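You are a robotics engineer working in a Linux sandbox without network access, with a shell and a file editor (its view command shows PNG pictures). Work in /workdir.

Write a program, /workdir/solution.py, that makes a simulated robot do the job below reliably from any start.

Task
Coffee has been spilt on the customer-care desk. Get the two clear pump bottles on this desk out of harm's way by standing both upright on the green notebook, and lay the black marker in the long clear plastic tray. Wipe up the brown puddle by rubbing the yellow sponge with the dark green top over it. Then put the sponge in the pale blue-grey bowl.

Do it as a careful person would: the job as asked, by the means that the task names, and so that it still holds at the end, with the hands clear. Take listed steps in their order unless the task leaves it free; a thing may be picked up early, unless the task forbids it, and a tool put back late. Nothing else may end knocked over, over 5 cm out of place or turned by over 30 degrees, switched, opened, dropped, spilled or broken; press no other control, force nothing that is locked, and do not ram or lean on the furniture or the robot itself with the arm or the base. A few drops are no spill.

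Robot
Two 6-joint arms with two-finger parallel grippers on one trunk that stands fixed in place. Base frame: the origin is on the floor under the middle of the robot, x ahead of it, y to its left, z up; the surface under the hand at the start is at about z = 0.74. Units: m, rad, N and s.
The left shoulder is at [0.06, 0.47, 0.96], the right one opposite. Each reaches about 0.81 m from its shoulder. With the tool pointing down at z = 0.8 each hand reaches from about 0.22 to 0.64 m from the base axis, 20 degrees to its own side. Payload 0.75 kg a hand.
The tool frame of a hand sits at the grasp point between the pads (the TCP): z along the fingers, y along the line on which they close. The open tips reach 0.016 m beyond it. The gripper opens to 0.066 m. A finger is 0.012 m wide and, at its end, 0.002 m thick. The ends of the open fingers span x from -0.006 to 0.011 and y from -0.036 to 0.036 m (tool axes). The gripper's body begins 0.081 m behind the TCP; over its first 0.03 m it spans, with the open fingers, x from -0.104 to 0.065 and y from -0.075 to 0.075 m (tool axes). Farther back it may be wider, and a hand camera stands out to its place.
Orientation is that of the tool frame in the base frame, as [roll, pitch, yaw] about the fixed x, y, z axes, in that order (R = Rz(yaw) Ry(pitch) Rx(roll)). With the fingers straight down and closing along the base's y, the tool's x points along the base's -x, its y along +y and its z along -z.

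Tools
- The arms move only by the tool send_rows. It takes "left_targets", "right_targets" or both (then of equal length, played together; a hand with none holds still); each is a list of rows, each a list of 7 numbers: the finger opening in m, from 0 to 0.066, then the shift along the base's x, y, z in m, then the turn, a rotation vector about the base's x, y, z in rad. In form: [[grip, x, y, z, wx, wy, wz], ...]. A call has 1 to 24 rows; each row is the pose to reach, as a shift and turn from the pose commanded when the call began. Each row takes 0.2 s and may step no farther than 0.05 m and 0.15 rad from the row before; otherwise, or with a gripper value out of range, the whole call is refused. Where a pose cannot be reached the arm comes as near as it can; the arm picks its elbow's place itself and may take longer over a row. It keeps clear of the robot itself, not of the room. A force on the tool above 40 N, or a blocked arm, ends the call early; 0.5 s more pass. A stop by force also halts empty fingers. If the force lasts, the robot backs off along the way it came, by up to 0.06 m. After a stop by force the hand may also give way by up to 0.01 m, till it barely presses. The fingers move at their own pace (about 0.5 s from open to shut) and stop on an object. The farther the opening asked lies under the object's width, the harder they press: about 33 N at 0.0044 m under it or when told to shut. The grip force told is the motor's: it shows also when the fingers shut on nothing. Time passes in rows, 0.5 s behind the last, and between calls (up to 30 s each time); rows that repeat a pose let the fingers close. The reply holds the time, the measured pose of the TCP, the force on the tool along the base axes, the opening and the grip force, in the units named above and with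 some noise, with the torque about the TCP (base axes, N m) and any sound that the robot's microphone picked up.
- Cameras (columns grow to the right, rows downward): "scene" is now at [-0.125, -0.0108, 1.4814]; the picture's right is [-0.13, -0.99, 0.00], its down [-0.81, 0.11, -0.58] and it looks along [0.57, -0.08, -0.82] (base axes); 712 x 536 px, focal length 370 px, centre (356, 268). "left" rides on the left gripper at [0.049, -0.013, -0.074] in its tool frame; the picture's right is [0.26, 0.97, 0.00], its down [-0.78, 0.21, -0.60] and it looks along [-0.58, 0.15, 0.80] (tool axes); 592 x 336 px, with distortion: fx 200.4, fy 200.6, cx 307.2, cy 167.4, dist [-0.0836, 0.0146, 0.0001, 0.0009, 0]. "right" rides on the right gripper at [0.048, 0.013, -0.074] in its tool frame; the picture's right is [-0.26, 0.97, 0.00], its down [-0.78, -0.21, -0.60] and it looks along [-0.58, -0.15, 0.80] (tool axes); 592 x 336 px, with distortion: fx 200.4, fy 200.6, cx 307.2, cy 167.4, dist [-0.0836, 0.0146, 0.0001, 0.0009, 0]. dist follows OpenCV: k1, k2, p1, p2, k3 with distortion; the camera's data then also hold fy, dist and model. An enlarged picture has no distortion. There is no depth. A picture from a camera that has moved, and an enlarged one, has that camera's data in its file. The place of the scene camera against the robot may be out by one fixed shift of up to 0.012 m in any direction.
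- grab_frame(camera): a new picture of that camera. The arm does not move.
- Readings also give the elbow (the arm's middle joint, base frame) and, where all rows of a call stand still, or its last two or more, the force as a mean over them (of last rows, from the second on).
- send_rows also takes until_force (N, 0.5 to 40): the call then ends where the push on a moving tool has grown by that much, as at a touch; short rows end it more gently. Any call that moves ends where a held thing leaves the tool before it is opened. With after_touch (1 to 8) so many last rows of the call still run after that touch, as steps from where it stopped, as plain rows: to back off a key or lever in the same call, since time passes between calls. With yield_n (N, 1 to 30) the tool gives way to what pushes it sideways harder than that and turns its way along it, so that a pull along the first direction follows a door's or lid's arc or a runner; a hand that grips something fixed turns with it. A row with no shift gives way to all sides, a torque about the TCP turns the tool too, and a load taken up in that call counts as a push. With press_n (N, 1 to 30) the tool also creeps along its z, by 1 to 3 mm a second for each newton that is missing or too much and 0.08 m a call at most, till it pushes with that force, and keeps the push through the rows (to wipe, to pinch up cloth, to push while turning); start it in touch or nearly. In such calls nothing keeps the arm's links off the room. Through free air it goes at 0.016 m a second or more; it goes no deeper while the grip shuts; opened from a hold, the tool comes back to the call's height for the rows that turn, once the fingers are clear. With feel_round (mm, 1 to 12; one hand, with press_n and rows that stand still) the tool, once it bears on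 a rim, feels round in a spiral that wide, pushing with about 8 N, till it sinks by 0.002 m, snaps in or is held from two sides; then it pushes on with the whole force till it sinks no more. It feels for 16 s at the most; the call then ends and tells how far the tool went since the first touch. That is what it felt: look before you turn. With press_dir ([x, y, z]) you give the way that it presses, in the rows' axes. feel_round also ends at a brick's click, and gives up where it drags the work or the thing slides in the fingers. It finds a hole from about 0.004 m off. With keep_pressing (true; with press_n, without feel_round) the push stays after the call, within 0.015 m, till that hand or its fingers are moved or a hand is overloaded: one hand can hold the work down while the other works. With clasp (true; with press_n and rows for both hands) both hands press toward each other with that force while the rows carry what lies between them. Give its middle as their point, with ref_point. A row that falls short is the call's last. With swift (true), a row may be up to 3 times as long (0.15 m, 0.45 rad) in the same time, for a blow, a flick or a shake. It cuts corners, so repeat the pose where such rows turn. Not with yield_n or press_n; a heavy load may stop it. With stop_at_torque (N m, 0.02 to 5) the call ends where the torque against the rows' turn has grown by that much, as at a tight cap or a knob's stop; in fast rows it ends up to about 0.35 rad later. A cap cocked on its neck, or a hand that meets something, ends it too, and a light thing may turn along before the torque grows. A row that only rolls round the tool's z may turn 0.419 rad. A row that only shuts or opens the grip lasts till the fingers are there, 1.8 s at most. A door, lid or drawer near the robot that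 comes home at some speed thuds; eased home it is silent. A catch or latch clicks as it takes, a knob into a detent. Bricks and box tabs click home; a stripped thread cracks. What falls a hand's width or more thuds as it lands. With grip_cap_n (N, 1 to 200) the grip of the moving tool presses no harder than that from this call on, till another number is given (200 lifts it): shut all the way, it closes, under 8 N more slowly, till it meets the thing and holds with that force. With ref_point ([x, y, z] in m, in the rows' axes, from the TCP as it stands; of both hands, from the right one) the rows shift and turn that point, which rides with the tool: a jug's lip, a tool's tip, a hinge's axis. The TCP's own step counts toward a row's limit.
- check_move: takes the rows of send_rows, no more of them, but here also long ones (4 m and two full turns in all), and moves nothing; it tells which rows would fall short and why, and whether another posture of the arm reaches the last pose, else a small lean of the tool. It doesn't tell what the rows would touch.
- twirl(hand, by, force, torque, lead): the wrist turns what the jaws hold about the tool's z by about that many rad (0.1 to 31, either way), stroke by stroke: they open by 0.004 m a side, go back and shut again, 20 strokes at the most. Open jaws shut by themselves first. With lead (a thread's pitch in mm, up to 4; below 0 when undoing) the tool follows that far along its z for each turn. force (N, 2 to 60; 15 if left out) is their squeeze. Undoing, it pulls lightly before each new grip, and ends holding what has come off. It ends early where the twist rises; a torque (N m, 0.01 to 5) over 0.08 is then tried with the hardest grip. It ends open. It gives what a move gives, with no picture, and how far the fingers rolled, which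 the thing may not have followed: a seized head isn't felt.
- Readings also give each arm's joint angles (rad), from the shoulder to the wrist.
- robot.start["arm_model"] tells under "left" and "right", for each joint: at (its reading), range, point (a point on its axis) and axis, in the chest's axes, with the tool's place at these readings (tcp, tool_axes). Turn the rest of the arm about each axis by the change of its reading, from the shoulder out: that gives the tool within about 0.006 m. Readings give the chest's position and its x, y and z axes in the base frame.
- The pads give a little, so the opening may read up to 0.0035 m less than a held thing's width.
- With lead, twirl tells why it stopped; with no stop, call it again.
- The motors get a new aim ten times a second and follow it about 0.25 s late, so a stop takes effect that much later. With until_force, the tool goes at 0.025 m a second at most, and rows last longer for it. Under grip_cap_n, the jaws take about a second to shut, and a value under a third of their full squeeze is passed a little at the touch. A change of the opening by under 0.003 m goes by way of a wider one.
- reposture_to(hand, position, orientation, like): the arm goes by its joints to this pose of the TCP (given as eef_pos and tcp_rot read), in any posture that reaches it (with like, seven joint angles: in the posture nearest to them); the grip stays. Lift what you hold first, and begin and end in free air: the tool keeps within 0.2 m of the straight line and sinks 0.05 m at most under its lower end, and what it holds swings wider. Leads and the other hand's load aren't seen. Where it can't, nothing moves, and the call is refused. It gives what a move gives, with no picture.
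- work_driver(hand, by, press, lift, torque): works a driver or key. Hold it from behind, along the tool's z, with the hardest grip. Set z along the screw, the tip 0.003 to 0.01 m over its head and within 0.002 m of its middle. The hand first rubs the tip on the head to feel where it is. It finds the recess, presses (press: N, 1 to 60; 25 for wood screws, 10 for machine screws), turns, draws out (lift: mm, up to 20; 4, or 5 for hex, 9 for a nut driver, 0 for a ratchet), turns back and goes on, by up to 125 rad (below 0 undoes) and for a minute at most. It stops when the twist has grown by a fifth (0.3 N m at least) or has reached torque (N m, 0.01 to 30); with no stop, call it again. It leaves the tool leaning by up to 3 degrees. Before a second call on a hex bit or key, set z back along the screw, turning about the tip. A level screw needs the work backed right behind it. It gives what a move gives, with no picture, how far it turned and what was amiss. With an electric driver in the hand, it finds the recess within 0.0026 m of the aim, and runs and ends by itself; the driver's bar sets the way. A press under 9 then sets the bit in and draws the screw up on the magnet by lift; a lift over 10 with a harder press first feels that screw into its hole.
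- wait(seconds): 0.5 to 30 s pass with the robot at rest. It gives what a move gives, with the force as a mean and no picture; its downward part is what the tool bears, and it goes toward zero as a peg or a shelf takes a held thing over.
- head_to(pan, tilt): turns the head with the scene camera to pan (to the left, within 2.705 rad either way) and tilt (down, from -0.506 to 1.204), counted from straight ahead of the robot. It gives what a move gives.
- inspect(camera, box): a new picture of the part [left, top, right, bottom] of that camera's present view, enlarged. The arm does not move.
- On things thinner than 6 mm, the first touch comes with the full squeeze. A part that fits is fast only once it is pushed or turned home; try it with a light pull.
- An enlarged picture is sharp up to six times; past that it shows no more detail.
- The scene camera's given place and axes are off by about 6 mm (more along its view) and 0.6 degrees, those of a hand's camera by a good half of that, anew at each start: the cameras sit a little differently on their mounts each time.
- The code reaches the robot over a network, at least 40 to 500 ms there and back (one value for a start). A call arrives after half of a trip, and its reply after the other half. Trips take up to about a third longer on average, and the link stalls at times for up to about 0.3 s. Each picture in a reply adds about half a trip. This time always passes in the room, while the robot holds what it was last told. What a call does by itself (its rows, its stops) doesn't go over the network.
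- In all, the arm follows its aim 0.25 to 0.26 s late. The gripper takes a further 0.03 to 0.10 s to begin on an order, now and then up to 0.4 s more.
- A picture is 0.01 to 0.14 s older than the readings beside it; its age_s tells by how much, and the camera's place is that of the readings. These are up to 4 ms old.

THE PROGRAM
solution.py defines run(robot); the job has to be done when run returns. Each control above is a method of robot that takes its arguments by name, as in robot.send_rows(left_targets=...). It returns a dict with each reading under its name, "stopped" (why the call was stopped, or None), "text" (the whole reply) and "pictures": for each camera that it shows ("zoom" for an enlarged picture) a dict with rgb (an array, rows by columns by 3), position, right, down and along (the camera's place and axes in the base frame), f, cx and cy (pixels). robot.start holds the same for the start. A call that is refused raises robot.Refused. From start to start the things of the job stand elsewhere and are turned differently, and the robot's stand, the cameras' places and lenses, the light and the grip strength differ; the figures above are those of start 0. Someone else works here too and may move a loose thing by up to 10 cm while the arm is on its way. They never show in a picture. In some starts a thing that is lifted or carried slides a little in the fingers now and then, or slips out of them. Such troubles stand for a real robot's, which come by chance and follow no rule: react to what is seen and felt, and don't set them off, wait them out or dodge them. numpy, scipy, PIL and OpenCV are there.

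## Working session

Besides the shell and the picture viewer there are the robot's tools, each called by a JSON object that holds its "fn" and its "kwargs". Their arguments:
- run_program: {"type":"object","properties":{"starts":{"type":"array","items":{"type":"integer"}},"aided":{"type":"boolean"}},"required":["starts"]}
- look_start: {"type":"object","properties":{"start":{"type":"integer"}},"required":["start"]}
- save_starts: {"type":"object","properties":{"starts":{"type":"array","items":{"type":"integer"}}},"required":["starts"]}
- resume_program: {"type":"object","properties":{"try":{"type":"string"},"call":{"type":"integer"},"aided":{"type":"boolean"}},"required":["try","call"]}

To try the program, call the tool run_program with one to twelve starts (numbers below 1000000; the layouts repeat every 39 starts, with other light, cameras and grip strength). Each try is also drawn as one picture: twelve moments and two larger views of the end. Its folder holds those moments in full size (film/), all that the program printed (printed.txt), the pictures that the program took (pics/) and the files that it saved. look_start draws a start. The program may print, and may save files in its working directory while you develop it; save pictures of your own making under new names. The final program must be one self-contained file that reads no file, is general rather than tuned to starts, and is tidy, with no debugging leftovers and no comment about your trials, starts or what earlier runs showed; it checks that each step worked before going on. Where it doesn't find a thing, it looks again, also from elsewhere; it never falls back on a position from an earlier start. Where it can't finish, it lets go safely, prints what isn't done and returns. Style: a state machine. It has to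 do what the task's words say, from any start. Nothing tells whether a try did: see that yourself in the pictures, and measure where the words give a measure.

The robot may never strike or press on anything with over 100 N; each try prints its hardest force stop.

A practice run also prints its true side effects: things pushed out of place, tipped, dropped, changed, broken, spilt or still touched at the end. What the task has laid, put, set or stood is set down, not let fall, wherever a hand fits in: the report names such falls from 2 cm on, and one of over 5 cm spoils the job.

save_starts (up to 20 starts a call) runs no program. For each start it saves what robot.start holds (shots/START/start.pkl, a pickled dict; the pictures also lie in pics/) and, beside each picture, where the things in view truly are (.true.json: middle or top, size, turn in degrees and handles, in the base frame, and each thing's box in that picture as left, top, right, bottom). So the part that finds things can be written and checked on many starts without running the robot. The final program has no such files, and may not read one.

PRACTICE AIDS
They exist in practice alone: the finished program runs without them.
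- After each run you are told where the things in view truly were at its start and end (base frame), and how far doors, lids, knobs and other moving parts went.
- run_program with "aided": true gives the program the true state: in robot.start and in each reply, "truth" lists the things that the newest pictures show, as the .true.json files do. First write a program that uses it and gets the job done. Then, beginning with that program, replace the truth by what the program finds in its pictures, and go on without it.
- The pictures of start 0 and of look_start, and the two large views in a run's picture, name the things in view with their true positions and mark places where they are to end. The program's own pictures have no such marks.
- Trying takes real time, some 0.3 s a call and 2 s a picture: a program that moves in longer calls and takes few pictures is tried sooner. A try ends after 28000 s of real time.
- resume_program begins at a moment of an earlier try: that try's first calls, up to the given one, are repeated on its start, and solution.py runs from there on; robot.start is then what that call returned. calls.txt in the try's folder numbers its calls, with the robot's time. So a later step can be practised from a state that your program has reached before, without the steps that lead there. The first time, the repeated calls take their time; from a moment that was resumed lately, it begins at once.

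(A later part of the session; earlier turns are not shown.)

```bash
cd /workdir; sed -n 520,930p solution.py
```

```text
    """Where a thing is now: where it was, unless it shows clearly better within reach."""
    image = thing.tint(view)
    stays = vetted(view, image, thing, refine(view, image, thing, before, FLAT / 100)).score
    for seen in search(view, thing, before.place, reach):
        taken = any(apart(seen.place, other.place) < 0.045 for other in others if other is not before)
        if seen.score > max(stays + 0.12, 0.6 * thing.least) and not taken:
            half_turns = round(wrap(seen.heading - before.heading) / np.pi)
            return seen._replace(axes=turn(UP * np.pi * half_turns * (thing.period == np.pi)) @ seen.axes)
    return before._replace(score=stays)


def close_up(view, thing, centre, reach, give):
    """The best match of a thing near the camera, at any height and tilt, or None."""
    image = thing.tint(view)
    guesses = scan(view, image, thing, centre, reach) + [Sighting(centre, np.eye(3), 0)] * (not thing.period)
    fits = [refine(view, image, thing, guess, give) for guess in guesses]
    return max((fit for fit in fits if fit.score > 0.4), key=lambda fit: fit.score, default=None)


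# ---------------------------------------------------------------- the cameras

def desk_grid(centre, reach, step):
    """Points on the desk, in a square about the centre."""
    offsets = np.arange(-reach, reach, step)
    return at(centre, DESK) + np.stack(np.meshgrid(offsets, offsets, [0.0]), -1)[:, :, 0]


def puddle_in(view, centre, reach):
    """The desk points under the largest brown patch that has bare desk round it."""
    step = 0.002
    grid = desk_grid(centre, reach, step)
    wet = np.uint8(view.sample(brown(view), grid) > 0.5)
    bare = view.sample(view.rgb.min(2), grid) > 0.45 * view.bright
    count, labels = cv2.connectedComponents(cv2.morphologyEx(wet, cv2.MORPH_CLOSE, np.ones((3, 3))))
    areas = np.bincount(labels.ravel()) * step ** 2
    for label in sorted(range(1, count), key=lambda label: -areas[label]):
        if 0.0012 < areas[label] < 0.015:
            patch = np.uint8(labels == label)
            ring = cv2.dilate(patch, np.ones((11, 11))) > cv2.dilate(patch, np.ones((5, 5)))
            if bare[ring].mean() > 0.65 and cv2.erode(patch, np.ones((11, 11))).any():
                return grid[patch > 0]
    return None


class Eyes:
    """The cameras. What the head sees is shifted to agree with what a hand saw last."""

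    TILES = np.array([[0.48, -0.22, 0.83], [0.48, 0.27, 0.83]])

    def __init__(self, robot):
        self.robot = robot
        self.shift = np.zeros(3)
        self.known = {thing.name: [] for thing in THINGS}
        self.mounts = {}
        self.pan = self.whole = None

    def __getitem__(self, thing):
        return self.known[thing.name][0]

    def __setitem__(self, thing, seen):
        self.known[thing.name][0] = seen

    def zoom(self, place, focal=1100):
        size = np.array(self.whole.rgb.shape[1::-1])
        half = size / 2 * self.whole.focal / focal
        middle = np.clip(self.whole.pixels(place), half, size - half)
        box = np.round(np.r_[middle - half, middle + half]).astype(int).tolist()
        return View(self.robot.inspect(camera="scene", box=box)["pictures"]["zoom"], self.shift)

    def look(self, pan):
        """Turn the head and take two enlarged views that cover the desk."""
        if pan != self.pan:
            self.robot.head_to(pan=pan, tilt=0.83)
            self.pan, self.whole = pan, View(self.robot.grab_frame(camera="scene")["pictures"]["scene"])
        return [(self.zoom(tile, 780), tile) for tile in self.TILES @ turn(UP * pan).T]

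    def find(self, thing, tiles, least=0.0):
        """Search these views for a thing, first where it was; tell whether it is found."""
        count, known = 2 if thing is PUMP else 1, self.known[thing.name]
        found = distinct(resight(view, thing, seen, 0.02, known) for seen in known for view, _ in tiles)
        found = [seen for seen in found if seen.score > 0.15 * thing.least or self.covered(thing, seen, tiles)]
        if sum(seen.score > 0.75 for seen in found) < count:
            least = max(least, thing.least, *(seen.score + 0.12 for seen in found[count - 1:]))
            found += [fit for view, tile in tiles for fit in search(view, thing, tile, 0.32)
                      if fit.score > least and not self.mistaken(thing, fit)]
        self.known[thing.name] = distinct(found)[:count]
        return len(self.known[thing.name]) == count

    def covered(self, thing, seen, tiles):
        """Bottles may hide the notebook's outline, and in the bowl the sponge may show only its foam."""
        if thing is SPONGE and any(apart(seen.place, bowl.place) < 0.03 for bowl in self.known[BOWL.name]):
            inside = desk_grid(seen.place, 0.045, 0.005) + UP * BOWL.height
            return any((view.sample(yellow(view), inside) > 0.5).mean() > 0.04 for view, _ in tiles)
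        return thing is NOTEBOOK and any(inset(seen, bottle.place) > 0 for bottle in self.known[PUMP.name])

    def mistaken(self, thing, seen):
        """A corner of the notebook looks much like the sponge's top."""
        return (thing is SPONGE and seen.score < 0.75
                and any(inset(notebook, seen.place) > 0 for notebook in self.known[NOTEBOOK.name]))

    def moved(self, thing, which=0, reach=0.125):
        """Look at a thing again; tell how far it has been moved."""
        known = self.known[thing.name]
        before = known[which]
        known[which] = resight(self.zoom(before.place), thing, before, reach, known)
        return apart(known[which].place, before.place)

    def disturbed(self, *things):
        return any(self.moved(thing, which) > 0.015
                   for thing in things for which in range(len(self.known[thing.name])))

    def stains(self, wet):
        """The desk points, at and round a puddle's place, that are still browner than the desk."""
        view, grid = self.zoom(wet.mean(0)), desk_grid(wet.mean(0), 0.1, 0.002)
        tint, warm = (view.sample(cv2.GaussianBlur(view.ratio(0, k), (0, 0), 1.5), grid) for k in (2, 1))
        stained = (KDTree(wet).query(grid)[0] < 0.025) & (tint > 0.15) & (warm > 0.25 * tint)
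        return grid[cv2.morphologyEx(np.uint8(stained), cv2.MORPH_OPEN, np.ones((2, 2))) > 0]

    def hand_view(self, arm):
        """A hand camera's view, its mount corrected by where the open fingers show."""
        view = View(self.robot.grab_frame(camera=arm.side)["pictures"][arm.side])
        score, mount = self.mounts.get(arm.side, (OPEN_FINGERS.least, np.zeros(3)))
        if arm.gap > OPEN - 0.001 and arm.pose.pitch > 1:
            fit = refine(view, dark(view), OPEN_FINGERS, Sighting(arm.place, arm.axes, 0),
                         np.array([0.005, 0.005, 0.005, 0, 0, 0]))
            if fit.score > score:
                mount = (arm.place - fit.place) @ arm.axes
                self.mounts[arm.side] = fit.score, mount
        view.eye = view.eye + arm.axes @ mount
        return view

    def peer(self, arm, thing, place, reach, give=LOOSE):
        return close_up(self.hand_view(arm), thing, place, reach, give)

    def agree(self, thing, by_hand):
        """Shift the head's view of everything so that it sees this thing where the hand does."""
        def miss(seen):
            ray = seen.place - (self.whole.eye + self.shift)
            return by_hand - seen.place - ray * (by_hand[2] - seen.place[2]) / ray[2]

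        change = miss(self[thing])
        if np.linalg.norm(change) > 0.012 and self.moved(thing, reach=0.05):
            change = miss(self[thing])
        if np.linalg.norm(self.shift + change) < 0.05:
            self.shift = self.shift + change
            for known in self.known.values():
                known[:] = [seen._replace(place=seen.place + change) for seen in known]


# ---------------------------------------------------------------- planning

# Balls (x, y, z, radius) that enclose the hand, in the tool's frame.
FINGER_BALLS = np.array([[0.003, 0.0, 0.012, 0.005], [0.004, 0.004, -0.015, 0.013],
                         [0.004, 0.008, -0.05, 0.022]])
BODY_BALLS = np.array([[0, -0.052, -0.1, 0.03], [0, 0, -0.1, 0.035], [0, 0.052, -0.1, 0.03],
                       [0.046, 0, -0.09, 0.024], [-0.07, 0, -0.115, 0.038],
                       [0, 0, -0.15, 0.04], [0, 0, -0.2, 0.042]])
# Balls that enclose a held thing as low as it may hang, from the TCP: x along the heading, z up.
EMPTY = np.zeros((0, 4))
HELD_BOTTLE = np.array([[0, 0, z, 0.037] for z in (-0.145, -0.08, 0.01)])
HELD_MARKER = np.array([[x, 0, -0.011, 0.012] for x in np.linspace(-0.055, 0.055, 7)])
HELD_SPONGE = np.array([[x, y, -0.03, 0.016] for x in (-0.032, 0, 0.032) for y in (-0.017, 0.017)])
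PLATE_EDGE = 0.185                # the robot's own base plate overhangs the desk up to here
PLATE = np.array([[PLATE_EDGE - 50, 0, 0.835, 50]])
FAR = 0.572                       # the farthest that a wrist goes from its shoulder with ease
LIFT = 0.67                       # the farthest from its shoulder that a hand lifts a bottle with ease


def posts(thing, seen):
    """Upright cylinders (x, y, top, radius) that enclose a thing."""
    length, width, top, radius = {"bottle": (0, 0, 0.975, 0.037), "bowl": (0, 0, 0.796, 0.078),
                                  "tray": (0.17, 0, 0.788, 0.032), "sponge": (0.036, 0, 0.772, 0.034),
                                  "marker": (0.1, 0, 0.762, 0.013),
                                  "notebook": (0.19, 0.135, 0.753, 0.014)}[thing.name]
    xs, ys = (np.linspace(-size / 2, size / 2, int(np.ceil(size / 0.025)) + 1) for size in (length, width))
    return np.array([[*(seen.place + seen.axes @ [x, y, 0])[:2], top, radius] for x in xs for y in ys])


def clearance(arm, poses, obstacles, gap, held=EMPTY):
    """The least distance of the hand, its forearm and its load from the obstacles."""
    fingers = FINGER_BALLS + [0, gap / 2, 0, 0]
    hand, balls = np.vstack([fingers, fingers * [1, -1, 1, 1], BODY_BALLS]), []
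    for pose in poses:
        wrist = arm.wrist(pose)
        forearm = arm.shoulder + wrist + np.outer([0.06, 0.12], UP * 0.25 - unit(wrist))
        balls += [np.c_[pose.place + hand[:, :3] @ arm.tool(pose).T, hand[:, 3]],
                  np.c_[forearm, [0.035, 0.035]],
                  np.c_[pose.place + held[:, :3] @ turn(UP * arm.heading(pose)).T, held[:, 3]]]
    balls = np.vstack(balls)[:, None]
    beside = np.linalg.norm(balls[..., :2] - obstacles[:, :2], axis=2) - obstacles[:, 3]
    above = balls[..., 2] - obstacles[:, 2]
    free = np.where((beside > 0) & (above > 0), np.hypot(beside, above), np.maximum(beside, above))
    return (free - balls[..., 3]).min()


def lack(value, wanted, scale):
    """A cost for having less than is wanted."""
    return (np.maximum(wanted - value, 0) / scale) ** 2


def strain(arm, poses, obstacles, gap, held=EMPTY):
    """How awkward these poses are: near obstacles, the ends of the arm's range or an earlier setback."""
    stretches = [arm.stretch(pose) for pose in poses]
    cost = (lack(clearance(arm, poses, obstacles, gap, held), 0.022, 0.008) + lack(min(stretches), 0.16, 0.025)
            + lack(FAR - max(stretches), 0.025, 0.012) + lack(FAR - max(stretches), -0.008, 0.002))
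    if poses[0].swing:
        q = np.array([arm.inverse(pose) for pose in poses])
        play = np.minimum(q - arm.limits[0], arm.limits[1] - q)
        cost += lack(abs(q[:, 4]).min(), arm.BENT, 0.08) + lack(play[:, 3:].min(), 0.3, 0.06)
    return cost + sum(abs(pose.pitch - poses[0].pitch) < 0.09 and apart(pose.place, poses[0].place) < 0.1
                      for pose in arm.setbacks)


def within_reach(arm, pose):
    while arm.stretch(pose) > 0.585 and apart(pose.place, arm.shoulder) > 0.2:
        pose = shifted(pose, -0.002 * level(bearing(pose.place - arm.shoulder)))
    return pose


def route(arm, goal, obstacles, held):
    """The lowest way to a pose that keeps clear of the obstacles."""
    start = arm.pose

    def raised(pose, height):
        return within_reach(arm, pose._replace(place=at(pose.place, max(pose.place[2], height))))

    def room(poses):
        return clearance(arm, poses, obstacles, arm.gap, held)

    ways = [[raised(start, z), raised(goal, z)] for z in (DESK, 0.8, 0.825, 0.85, 0.9, 1.02)]
    enough = min(0.016, room(ways[3]) - 0.002)
    return max(ways, key=lambda way: min(room([way[0], *lined(way, 0.02)]), enough)) + [goal]


def inset(notebook, place):
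    """How far inside the notebook's edge a place lies."""
    return (np.array([0.105, 0.0745]) - abs((place - notebook.place) @ notebook.axes)[..., :2]).min(-1)


def carry_way(arm, start, end, obstacles):
    """The cost and the corners of the best level way for a held bottle."""
    aside = np.cross(UP, level(bearing(end.place - start.place)))
    options = []
    for detour in (0, 0.06, -0.06, 0.12, -0.12, 0.18, -0.18):
        way = [start, start._replace(place=(start.place + end.place) / 2 + aside * detour), end]
        options.append((strain(arm, lined(way, 0.04), obstacles, 0.032, HELD_BOTTLE) + 8 * abs(detour), way))
        if options[-1][0] < 1:
            break
    return min(options, key=lambda option: option[0])


Haul = namedtuple("Haul", "cost arm pitch source spot")


def plan_haul(grips, source, spot, obstacles):
    """The best of these grips (arm, pitch) for taking a bottle by its collar to a spot."""
    options = []
    for arm, pitch in grips:
        ends = [Pose(at(source, 0.915), pitch), Pose(at(spot, 0.925), pitch)]
        ends += [shifted(pose, -0.04 * arm.tool(pose)[:, 2]) for pose in ends]
        cost = (strain(arm, ends, obstacles, OPEN) + ((pitch - np.radians(30)) / 0.3) ** 2
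                + lack(LIFT, apart(source, arm.shoulder), 0.035))
        options.append(Haul(cost, arm, pitch, source, spot))
    best = min(options, key=lambda haul: haul.cost)
    start, end = (Pose(at(place, 0.935), best.pitch) for place in (source, spot))
    return best._replace(cost=best.cost + 0.5 * carry_way(best.arm, start, end, obstacles)[0])


def spot_cost(notebook, spots, worked):
    """Bottles belong well inside the notebook and away from where the hand will work."""
    cost = lack(inset(notebook, spots), 0.06, 0.008) + lack(spots[..., 0] - PLATE_EDGE, 0.06, 0.006)
    for place in worked:
        cost = cost + lack(np.linalg.norm((spots - place)[..., :2], axis=-1), 0.17, 0.02)
    return cost


def with_bottles(obstacles, places):
    return np.vstack([obstacles] + [posts(PUMP, Sighting(place, np.eye(3), 1)) for place in places])


def plan_bottles(arms, waiting, standing, notebook, obstacles, worked, grip=None):
    """The next haul, chosen so that the one after it goes well too; grip: of a bottle in hand."""
    grips = [(arm, pitch) for arm in arms for pitch in np.radians([30, 20, 42, 54, 66])]
    now = [grip] if grip else grips
    grid = np.array([[x, y, 0] for x in np.arange(-5, 6) * 0.012 for y in np.arange(-3, 4) * 0.012])
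    spots = notebook.place + grid @ notebook.axes.T
    costs = spot_cost(notebook, spots, worked)
    if len(waiting) == 1:
        costs = costs + lack(np.linalg.norm((spots - standing[0])[:, :2], axis=1), 0.1, 0.008)
        hauls = [(plan_haul(now, waiting[0], spots[k], with_bottles(obstacles, standing)), costs[k])
                 for k in np.argsort(costs)[:16]]
    else:
        pairs = costs + costs[:, None] + lack(np.linalg.norm(spots - spots[:, None], axis=2), 0.1, 0.008)
        hauls = []
        for i, j in zip(*np.unravel_index(np.argsort(pairs, None)[:30], pairs.shape)):
            for first, second in [waiting] if grip else [waiting, waiting[::-1]]:
                later = plan_haul(grips, second, spots[j], with_bottles(obstacles, [spots[i]]))
                hauls.append((plan_haul(now, first, spots[i], with_bottles(obstacles, [second])),
                              pairs[i, j] + min(later.cost, 40)))
    return min(hauls, key=lambda option: option[0].cost + option[1])[0]


# A part of a job with a gripped thing: where the hand has to be, and how it may face there.
Stage = namedtuple("Stage", "places headings obstacles gap held rolls", defaults=[EMPTY, (0.0,)])


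def best_facing(arm, pitch, stage):
    """The cost and the pose, at the stage's first place, of the easiest way to face."""
    options = []
    for heading in stage.headings:
        for roll in stage.rolls:
            poses = [arm.facing(place, pitch, heading, roll) for place in stage.places]
            cost = strain(arm, poses, stage.obstacles, stage.gap, stage.held)
            options.append((cost + 0.2 * abs(poses[0].swing) + 25 * abs(roll), poses[0]))
    return min(options, key=lambda option: option[0])


def plan_grasp(arms, stages):
    """The arm, and its pose in the first stage, that suit all stages best."""
    options = []
    for arm in arms:
        for lean in np.radians([0, 10, 20, 30]):
            plans = [best_facing(arm, DOWN - lean, stage) for stage in stages]
            options.append((sum(cost for cost, _ in plans) + (lean / 0.25) ** 2, arm, plans[0][1]))
    return min(options, key=lambda option: option[0])


def straddle(arm, top, side):
    """A way down over the sponge: the finger on this side goes first and nudges it under the gap."""
    heading, way = arm.heading(top), []
    for aside, height, lean in [(0.007, 0.012, 0.35), (0.007, -0.009, 0.35), (-0.008, -0.009, 0.35),
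                                (-0.012, -0.009, 0.0), (-0.012, -0.021, 0.0)]:
        tip = (top.place + side * (OPEN / 2 + aside) * level(heading + np.pi / 2)
               + UP * (height + 0.009 * np.cos(top.pitch)))
        place = tip - arm.tool(top._replace(roll=-side * lean)) @ [0.003, side * OPEN / 2, TIP]
        way.append(arm.facing(place, top.pitch, heading, -side * lean))
    return way


def plan_strokes(arm, middle, wet, obstacles, room):
    """Zigzag strokes that cover the wet points, cut short so as to leave other things this much room."""
    heading = arm.heading(middle)
    axes = turn(UP * heading)
    along, across, _ = ((wet - middle.place) @ axes).T

    def slack(pose):
        return min(clearance(arm, [pose], obstacles, arm.gap, HELD_SPONGE) - room, 0.58 - arm.stretch(pose))

    def nearest_free(place):
        for far in np.arange(0, 0.1, 0.005):
            pose = max((arm.facing(place + far * level(way), middle.pitch, heading) for way in ANY_WAY[::2]), key=slack)
            if slack(pose) > 0:
                return pose
        raise Setback("there is no room to wipe")

    strokes = []
    for lane in np.linspace(across.min(), across.max(), 5):
        covered = along[abs(across - lane) < abs(across - lane).min() + 0.02]
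        half = max(np.ptp(covered) / 2 - 0.012, 0.025)
        for end in (covered.min() + covered.max()) / 2 + np.array([half, -half]):
            strokes.append(nearest_free(middle.place + axes @ [end, lane, 0]))
    return [max(strokes, key=lambda pose: min(slack(pose) + room, 0.004))] + strokes


def unswept(arm, strokes, wet):
    """The wet points that the sponge does not pass over."""
    track = np.array([pose.place for pose in lined(strokes, 0.005)])
    offsets = abs((wet[:, None] - track) @ turn(UP * arm.heading(strokes[0])))
    return wet[(offsets[..., :2] > [0.04, 0.025]).any(2).all(1)]


def both_ways(seen):
    return [seen.heading, seen.heading + np.pi]


ANY_WAY = np.radians(np.arange(0, 360, 15))


# ---------------------------------------------------------------- the job

BOTTLES, MARKING, WIPING, STOWING = GOALS = (
    "standing both bottles on the notebook", "laying the marker in the tray",
    "wiping up the puddle", "putting the sponge in the bowl")
TRIES = {BOTTLES: 8, MARKING: 6, WIPING: 6, STOWING: 5}
MOST_WIPES = 5
SQUEEZED = 0.046                  # the width of the gripped sponge
ON_COLLAR = 0.026                 # a narrower grip on a bottle holds only its pump
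SOUND_GRIPS = {PUMP.name: (0.007, 0.04), MARKER.name: (0.011, 0.025), SPONGE.name: (0.027, 0.064)}


class Job:
    """The state machine: each state does one step and returns the next state."""

    def __init__(self, robot):
        self.robot = robot
        self.arms = [Arm(robot, "left"), Arm(robot, "right")]
        self.eyes = Eyes(robot)
        self.goal, self.tries = BOTTLES, Counter()
        self.held = EMPTY
        self.grasp = self.collar = self.puddle = self.stains = self.unswept = None
        self.sag = 0.0
        self.wipes = 0

    def run(self):
        state = self.begin
        while state:
            try:
                state = state()
            except (Setback, self.robot.Refused) as trouble:
                print(f"Setback in {state.__name__}: {trouble}")
```

```bash
cd /workdir; sed -n 930,1333p solution.py
```

```text
                print(f"Setback in {state.__name__}: {trouble}")
                self.tries["setbacks"] += 1
                if self.tries["setbacks"] > 16:
                    state = self.give_up
                else:
                    state = self.recover

    # ------------------------------------------------------------ helpers

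    def obstacles(self, *but):
        return np.vstack([PLATE] + [posts(thing, seen) for thing in THINGS
                                    if not any(thing is other for other in but)
                                    for seen in self.eyes.known[thing.name]])

    def travel(self, pose, *but):
        arm, obstacles = self.arm, self.obstacles(*but)
        if clearance(arm, [pose], obstacles, arm.gap, self.held) < -0.004:
            raise Setback("there is no room for the hand")
        arm.go(*route(arm, pose, obstacles, self.held), step=0.02 if len(self.held) else 0.035)

    def park(self):
        for arm in self.arms:
            if np.linalg.norm(arm.place - arm.rest.place) > 0.03:
                self.arm, arm.grip = arm, OPEN
                self.travel(arm.rest)

    def view_from_hands(self):
        """Views of the desk from above, for what the head cannot see."""
        tiles = []
        for arm in self.arms:
            self.arm = arm
            self.travel(Pose(arm.rest.place * [1.2, 0.45, 1], np.radians(50)))
            tiles.append((self.eyes.hand_view(arm), arm.place * [1.2, 0.6, 1]))
            self.park()
        return tiles

    def home_in(self, thing, place, reach):
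        seen = self.eyes.peer(self.arm, thing, place, reach)
        if seen is None or self.eyes.mistaken(thing, seen):
            raise Setback(f"the hand does not see the {thing.name} where it was")
        return seen

    def check_grip(self, thing, gaps=None):
        narrowest, widest = gaps or SOUND_GRIPS[thing.name]
        if not narrowest < self.arm.gap < widest or not self.arm.gripping:
            raise Setback(f"the fingers do not hold the {thing.name} well")

    def let_go(self, opening, back):
        """Open the fingers and draw them back along their length."""
        arm = self.arm
        self.held, arm.load = EMPTY, 0.0
        arm.go(arm.pose, learn=False)
        arm.jaws(opening)
        arm.go(within_reach(arm, shifted(arm.pose, -back * arm.axes[:, 2])), step=0.012)

    # ------------------------------------------------------------ deciding

    def begin(self):
        for arm in self.arms:
            self.eyes.hand_view(arm)
            arm.anchor()
            arm.go(within_reach(arm, arm.pose._replace(place=at(arm.place, 1.08))), arm.rest)
        return self.survey

    def survey(self):
        """Find everything with the hands clear, if need be from several places."""
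        self.park()
        missing, tiles = THINGS, []
        for pan in (0.0, 0.35, -0.35):
            tiles += self.eyes.look(pan)
            missing = [thing for thing in missing if not self.eyes.find(thing, tiles)]
            if self.puddle is None:
                patches = [puddle_in(view, tile, 0.3) for view, tile in tiles]
                self.puddle = max((wet - self.eyes.shift for wet in patches if wet is not None),
                                  key=len, default=None)
            if not missing and self.puddle is not None:
                return self.decide
        tiles += self.view_from_hands()
        missing = [thing.name for thing in missing if not self.eyes.find(thing, tiles, 0.6)]
        if missing or self.puddle is None:
            self.tries["setbacks"] += 4
            raise Setback(f"not to be seen: {', '.join(missing) or 'puddle'}")
        return self.decide

    def decide(self):
        """Take up the first goal that is not met."""
        if self.bottles()[0]:
            self.goal, state = BOTTLES, self.fetch_bottle
        elif not self.marker_in_tray():
            self.goal, state = MARKING, self.fetch_marker
        elif self.needs_wiping():
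            self.goal, state = WIPING, self.fetch_sponge
        elif apart(self.eyes[SPONGE].place, self.eyes[BOWL].place) > 0.03:
            self.goal, state = STOWING, self.fetch_sponge
        else:
            return self.finish
        self.tries[self.goal] += 1
        return state if self.tries[self.goal] <= TRIES[self.goal] else self.give_up

    @property
    def wet(self):
        return self.puddle + self.eyes.shift

    def bottles(self, skip=0):
        """The collars of the bottles that wait on the desk and of those on the notebook."""
        waiting, standing = [], []
        for seen in self.eyes.known[PUMP.name][skip:]:
            ray = seen.place - self.eyes.whole.eye
            raised = seen.place + ray * NOTEBOOK.height / ray[2]
            if inset(self.eyes[NOTEBOOK], raised) > 0.025:
                standing.append(raised)
            else:
                waiting.append(seen.place)
        return waiting, standing

    def marker_in_tray(self):
        marker, tray = self.eyes[MARKER], self.eyes[TRAY]
        along, across, _ = abs((marker.place - tray.place) @ tray.axes)
        return along < 0.06 and across < 0.022 and abs(wrap(marker.heading - tray.heading, np.pi)) < 0.35

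    def needs_wiping(self):
        """Look for stains; where the bowl may hide some, go by where the sponge has been."""
        if self.wipes:
            hidden = apart((self.unswept + self.eyes.shift).T, self.eyes[BOWL].place) < 0.12
            self.stains = np.vstack([self.eyes.stains(self.wet) - self.eyes.shift, self.unswept[hidden]])
        return self.wipes == 0 or (len(self.stains) > 12 and self.wipes < MOST_WIPES)

    def recover(self):
        """Set down whatever is held, right where it is, and draw the hand back."""
        arm = self.arm
        arm.setbacks.append(arm.pose)
        arm.anchor()
        if self.held is HELD_BOTTLE and arm.gripping:
            return self.stand_bottle()
        if len(self.held) and arm.gripping:
            arm.lower(arm.pose, self.grasp.place[2] - 0.012, give=0.008)
            if self.held is HELD_SPONGE:
                return self.shed_sponge()
        self.let_go(max(arm.grip, min(arm.gap + 0.035, OPEN)), 0.07 if arm.place[2] < 1 else 0)
        return self.survey

    def give_up(self):
        for step in (self.recover, self.park):
            with suppress(Setback, self.robot.Refused):
                step()
        print("Not done:", "; ".join(GOALS[GOALS.index(self.goal):]))

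    def finish(self):
        print(f"Not done: {WIPING}" if len(self.stains) > 12 else "The job is done.")

    # ------------------------------------------------------------ the bottles

    def plan_haul(self, waiting, standing, grip=None):
        return plan_bottles(self.arms, waiting, standing, self.eyes[NOTEBOOK], self.obstacles(PUMP, NOTEBOOK),
                            [self.wet.mean(0), self.eyes[SPONGE].place], grip)

    def fetch_bottle(self):
        """Close in on a bottle's collar, guided by the hand's camera, and grip it."""
        haul = self.plan_haul(*self.bottles())
        arm = self.arm = haul.arm
        self.eyes.known[PUMP.name].sort(key=lambda seen: apart(seen.place, haul.source))

        def before(collar, back):
            outward = level(bearing(collar - arm.shoulder))
            return Pose(collar + UP * 0.004 - outward * (back + 0.001), haul.pitch)

        self.travel(within_reach(arm, shifted(before(haul.source, 0.085), UP * 0.085)))
        if self.eyes.disturbed(PUMP):
            return self.survey
        arm.go(shifted(before(haul.source, 0.075), UP * 0.02))
        arm.go(before(haul.source, 0.06), step=0.012)
        collar = self.home_in(PUMP, haul.source, (0.036, 0.036, 0.021)).place
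        for back in (0.025, 0, 0, 0):
            arm.settle(before(collar, back), 0.004 if back else 0.002)
            collar = self.home_in(PUMP, collar, (0.015, 0.015, 0.009)).place
            if np.linalg.norm(arm.place - before(collar, 0).place) < 0.003:
                break
        self.eyes.agree(PUMP, collar)
        self.grasp, self.collar, self.sag = arm.pose, collar - arm.place, 0.0
        arm.jaws(0.0)
        self.check_grip(PUMP, (ON_COLLAR, 0.037))
        self.held, arm.load = HELD_BOTTLE, 3.0
        return self.carry_bottle

    def watch_bottle(self):
        """See how far the bottle has sunk in the fingers; their gap tells whether they are still on its collar."""
        arm = self.arm
        self.check_grip(PUMP)
        least, most = (0.0, 0.02) if arm.gap > ON_COLLAR else (0.015, 0.05)
        seen = self.eyes.peer(arm, PUMP, arm.place + self.collar - UP * (least + most) / 2, (0.009, 0.009, 0.018))
        sag = (arm.place + self.collar - seen.place)[2] if seen else np.inf
        self.sag = max(sag, least) if sag < most else max(self.sag, 2 * least)

    def bear_bottle(self, place, lift=0.029):
        """Take the bottle to a place, its foot kept just higher than the notebook or at another lift."""
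        arm = self.arm
        for _ in range(4):
            sag, height = self.sag, self.grasp.place[2] + lift + self.sag
            way = [self.grasp._replace(place=at(corner, height)) for corner in (arm.place, place)]
            with suppress(Halt):
                arm.go(*way, step=0.01, learn=lift > NOTEBOOK.height)
            self.watch_bottle()
            if self.sag < sag + 0.005 and apart(arm.place, place) < 0.01:
                break

    def carry_bottle(self):
        """Carry the bottle in short legs, as it may slide, till it hangs over the notebook.

        Far out, the shoulder is too weak to raise it, so there it is first skimmed inward.
        """
        arm = self.arm
        outward, excess = level(arm.heading(self.grasp)), apart(arm.place, arm.shoulder) - LIFT
        for inward in np.arange(0.02, excess + 0.02, 0.02):
            self.bear_bottle(self.grasp.place - outward * inward, 0.009)
        self.bear_bottle(arm.place)
        self.eyes.moved(PUMP, 1)
        self.eyes.moved(NOTEBOOK)
        for _ in range(3):
            waiting, standing = self.bottles(skip=1)
            spot = self.plan_haul([arm.place] + waiting, standing, (arm, self.grasp.pitch)).spot
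            start, end = (self.grasp._replace(place=at(place, arm.place[2])) for place in (arm.place, spot))
            _, way = carry_way(arm, start, end, with_bottles(self.obstacles(PUMP, NOTEBOOK), waiting + standing))
            for pose in lined(way, 0.045):
                self.bear_bottle(pose.place)
            if not self.eyes.moved(NOTEBOOK):
                break
        return self.stand_bottle

    def stand_bottle(self):
        """Set the bottle down, taking care not to work its pump if it has come to hang by that."""
        arm = self.arm
        standing = self.grasp.place[2] + self.sag + NOTEBOOK.height * (inset(self.eyes[NOTEBOOK], arm.place) > 0)
        arm.lower(self.grasp._replace(place=at(arm.place, min(arm.place[2], standing + 0.012))),
                  standing - (0.02 if arm.gap > ON_COLLAR else 0.005), give=0.003)
        self.eyes[PUMP] = self.eyes[PUMP]._replace(place=arm.place + self.collar)
        self.let_go(OPEN, 0.08)
        return self.survey

    # ------------------------------------------------------------ the marker

    def over_tray(self):
        tray = self.eyes[TRAY]
        return Stage([at(tray.place, 0.825)], both_ways(tray), self.obstacles(MARKER, TRAY), 0.02,
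                     rolls=np.radians([0, 12, -12, 20, -20, 28, -28]))

    def fetch_marker(self):
        """Grip the marker by its middle, with the fingertips just off the desk."""
        marker = self.eyes[MARKER]
        pick = Stage([at(marker.place, z) for z in (0.76, 0.83)], both_ways(marker), self.obstacles(MARKER), 0.04)
        _, arm, pose = plan_grasp(self.arms, [pick, self.over_tray()])
        self.arm, arm.grip, heading = arm, 0.04, arm.heading(pose)
        self.travel(arm.facing(at(marker.place, 0.85) - 0.02 * level(heading), pose.pitch, heading))
        if self.eyes.disturbed(BOWL, TRAY):
            return self.survey
        seen = self.home_in(MARKER, marker.place, (0.04, 0.04, 0))
        for height in (0.815, 0.79):
            heading += wrap(seen.heading - heading, np.pi)
            arm.settle(arm.facing(at(seen.place, height), pose.pitch, heading), 0.004)
            seen = self.home_in(MARKER, seen.place, (0.015, 0.015, 0))
        self.eyes.agree(MARKER, at(seen.place, marker.place[2]))
        arm.lower(arm.facing(seen.place + UP * 0.02, pose.pitch, heading), 0.735, give=0.003)
        self.grasp = arm.pose
        arm.jaws(0.0)
        self.check_grip(MARKER)
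        self.held = HELD_MARKER
        return self.lay_marker

    def bring(self, thing, vessel, stage):
        """Take a held thing over a vessel, following the vessel if it is moved."""
        self.eyes.moved(vessel)
        for _ in range(3):
            _, pose = best_facing(self.arm, self.grasp.pitch, stage())
            self.travel(pose, thing)
            self.check_grip(thing)
            if not self.eyes.moved(vessel):
                break
        return pose

    def lay_marker(self):
        """Lower the marker as deep into the tray as the fingers can still open."""
        arm, desk = self.arm, self.grasp.place[2]
        arm.go(shifted(arm.pose, UP * 0.02), step=0.01)
        pose = self.bring(MARKER, TRAY, self.over_tray)
        arm.settle(pose._replace(place=at(pose.place, desk + 0.055)))
        arm.lower(pose._replace(place=at(pose.place, desk + 0.038)), desk + 0.016 + 0.015 * abs(pose.roll))
        opening = arm.gap + 0.0055
        for _ in range(4):
            arm.jaws(opening)
            if arm.gap > opening - 0.0025 or arm.squeeze < 2:
                break
            arm.go(shifted(arm.pose, UP * 0.004), learn=False)
        self.eyes[MARKER] = self.eyes[TRAY]
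        self.let_go(opening, 0.07)
        return self.survey

    # ------------------------------------------------------------ the sponge

    def over_puddle(self):
        places = [at(self.wet.mean(0) + 0.025 * level(way), 0.766) for way in ANY_WAY[::4]]
        return Stage(places, ANY_WAY, self.obstacles(SPONGE, NOTEBOOK), SQUEEZED, HELD_SPONGE)

    def over_bowl(self):
        places = [at(self.eyes[BOWL].place, z) for z in (0.86, 0.772)]
        return Stage(places, ANY_WAY, self.obstacles(SPONGE, BOWL), OPEN)

    def fetch_sponge(self):
        """Work the open fingers over the sponge, which only just fits between them."""
        sponge = self.eyes[SPONGE]
        pick = Stage([at(sponge.place, z) for z in (0.768, 0.83)], both_ways(sponge),
                     self.obstacles(SPONGE, NOTEBOOK), OPEN)
        _, arm, pose = plan_grasp(self.arms, [pick, self.over_bowl()] + [self.over_puddle()] * (self.goal == WIPING))
        self.arm, heading = arm, arm.heading(pose)
        self.travel(arm.facing(at(sponge.place, 0.86) - 0.01 * level(heading), pose.pitch, heading))
        if self.eyes.disturbed(BOWL):
            return self.survey
        seen = self.home_in(SPONGE, sponge.place, (0.04, 0.04, 0))
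        for height in (0.045, 0.03):
            heading += wrap(seen.heading - heading, np.pi)
            arm.settle(arm.facing(seen.place + UP * height, pose.pitch, heading), 0.004)
            seen = self.home_in(SPONGE, seen.place, (0.016, 0.016, 0))
        self.eyes.agree(SPONGE, at(seen.place, sponge.place[2]))
        top = arm.facing(at(seen.place, (seen.place[2] + 2 * sponge.place[2]) / 3), pose.pitch,
                         heading + wrap(seen.heading - heading, np.pi))
        way = min((straddle(arm, top, side) for side in (1, -1)),
                  key=lambda way: strain(arm, way, pick.obstacles, OPEN))
        arm.settle(way[0])
        if np.linalg.norm(arm.place - way[0].place) > 0.007:
            raise Setback("the hand is held off the sponge")
        arm.go(*way[1:3], step=0.005, learn=False)
        seen = self.eyes.peer(arm, SPONGE, top.place, (0.016, 0.016, 0.008), TUMBLING)
        if seen and seen.score > 0.6 and abs(seen.axes[2, 1]) > 0.25:
            raise Setback("the sponge is tipping")
        arm.go(*way[3:], step=0.005, learn=False)
        return self.lift_sponge

    def lift_sponge(self):
        """Grip the sponge and raise it; if the fingers go on closing, they have only its edge."""
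        arm = self.arm
        self.grasp, self.held = arm.pose, HELD_SPONGE
        arm.jaws(0.0, GENTLE)
        self.check_grip(SPONGE)
        arm.go(shifted(arm.pose, UP * 0.025), step=0.01)
        gap = OPEN
        while arm.gap < gap - 0.001:
            gap = arm.gap
            arm.jaws(0.0, GENTLE)
            self.check_grip(SPONGE)
        return self.wipe if self.goal == WIPING else self.stow_sponge

    def wipe(self):
        """Press the sponge on the desk and rub it to and fro over all that is wet.

        What stands in the way is spared at first, and nudged a little more in each further pass.
        """
        arm, desk = self.arm, self.grasp.place[2]
        wet = self.stains + self.eyes.shift if self.wipes else self.wet
        _, pose = best_facing(arm, self.grasp.pitch, self.over_puddle())
        middle = arm.facing(at(self.wet.mean(0), desk), pose.pitch, arm.heading(pose))
        strokes = plan_strokes(arm, middle, wet, self.obstacles(SPONGE), 0.004 - 0.007 * self.wipes)
        self.travel(shifted(strokes[0], UP * 0.025), SPONGE)
        arm.lower(shifted(strokes[0], UP * 0.012), desk - 0.018, give=0.003)
        self.check_grip(SPONGE)
        press = UP * (arm.place[2] - 0.005 - desk)
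        arm.go(*[shifted(pose, press) for pose in strokes], step=0.01, learn=False)
        arm.go(shifted(arm.pose, UP * 0.025), step=0.01, learn=False)
        self.check_grip(SPONGE)
        self.unswept = unswept(arm, strokes, wet) - self.eyes.shift
        self.wipes += 1
        return self.stow_sponge

    def stow_sponge(self):
        """Take the sponge over the bowl and, if the desk is clean, set it down inside."""
        desk = self.grasp.place[2]
        pose = self.bring(SPONGE, BOWL, self.over_bowl)
        if self.needs_wiping():
            return self.wipe
        self.goal = STOWING
        self.arm.lower(pose._replace(place=at(pose.place, desk + 0.02)), desk - 0.012, give=0.003)
        self.eyes[SPONGE] = self.eyes[BOWL]
        return self.shed_sponge

    def shed_sponge(self):
        """Rock the open fingers off the sponge; while it clings, put it back, squeeze it and try again."""
        arm, low = self.arm, self.arm.pose
        rocking = [shifted(low, UP * 0.006 * k)._replace(roll=0.2 * (-1) ** k) for k in range(1, 8)]
        above = within_reach(arm, shifted(low, 0.045 * arm.axes[:, 2] / arm.axes[2, 2]))
        self.held = EMPTY
        for attempt in range(8):
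            if attempt:
                arm.lower(shifted(low, UP * 0.025), low.place[2])
                if arm.place[2] < low.place[2] + 0.012:
                    arm.jaws(SQUEEZED)
            arm.jaws(OPEN)
            arm.go(*[pose for pose in rocking if pose.place[2] > arm.place[2]], above, step=0.012)
            seen = self.eyes.peer(arm, SPONGE, low.place + UP * 0.02, (0.024, 0.024, 0.024), TUMBLING)
            if (seen and abs(wrap(seen.heading - arm.heading(low), np.pi)) < 0.5
                    and seen.place[2] + 0.032 * abs(seen.axes[2, 1]) < arm.place[2] - TIP - 0.009):
                break
        arm.go(within_reach(arm, shifted(above, UP * 0.035)), step=0.012)
        return self.survey


def run(robot):
    Job(robot).run()
```

```bash
cd /workdir/dev; cp -r src src_v8; cp ../solution.py solution_046.py; cat t36.py; cat t34.py; cat pv.py
```

```text
from lib import *
ims=[]
for d in sorted(glob.glob(f'/workdir/runs/{sys.argv[1]}_*')):
    r=os.path.basename(d); P=pics(r); ns=sorted(P)[-3:-1]
    # stitch the two last survey tiles on the desk plane
    xs=np.arange(0.66,0.17,-0.002); ys=np.arange(0.5,-0.56,-0.002)
    G=np.stack(np.meshgrid(xs,ys,[0.75],indexing='ij'),-1)[:,:,0]
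    out=np.zeros(G.shape)
    for n in ns[::-1]:
        v=View(load(P[n])); s=np.stack([v.sample(v.rgb[...,k],G) for k in(2,1,0)],-1)
        out=np.where(np.isfinite(s),s,out)
    out=np.uint8(out); cv2.putText(out,r[9:],(3,15),0,.5,(0,0,255),2); ims.append(out)
mont(ims,'a.png',3,1.0)
from lib import *
ims=[]
for d in sorted(glob.glob(f'/workdir/runs/{sys.argv[1]}_*')):
    r=os.path.basename(d); P=pics(r); n=173 if r=='041_start1002' else max(P)
    v=View(load(P[n])); im=cv2.imread(P[n])[168:368,256:456].copy()
    t=cv2.GaussianBlur(v.ratio(0,2),(0,0),1.5)[168:368,256:456]
    g=np.repeat(np.uint8(np.clip(t*1000+80,0,255))[...,None],3,2)
    cv2.putText(im,r[9:],(3,15),0,.5,(255,0,0),1); ims.append(np.hstack([im,g]))
mont(ims,'a.png',3,1.0)
from lib import *
P=pics(sys.argv[1]); ims=[]
for n in sys.argv[4:]:
    im=cv2.imread(P[int(n)]); cv2.putText(im,n,(5,25),0,.9,(0,255,255),2); ims.append(im)
mont(ims,'a.png',int(sys.argv[2]),float(sys.argv[3]))
```

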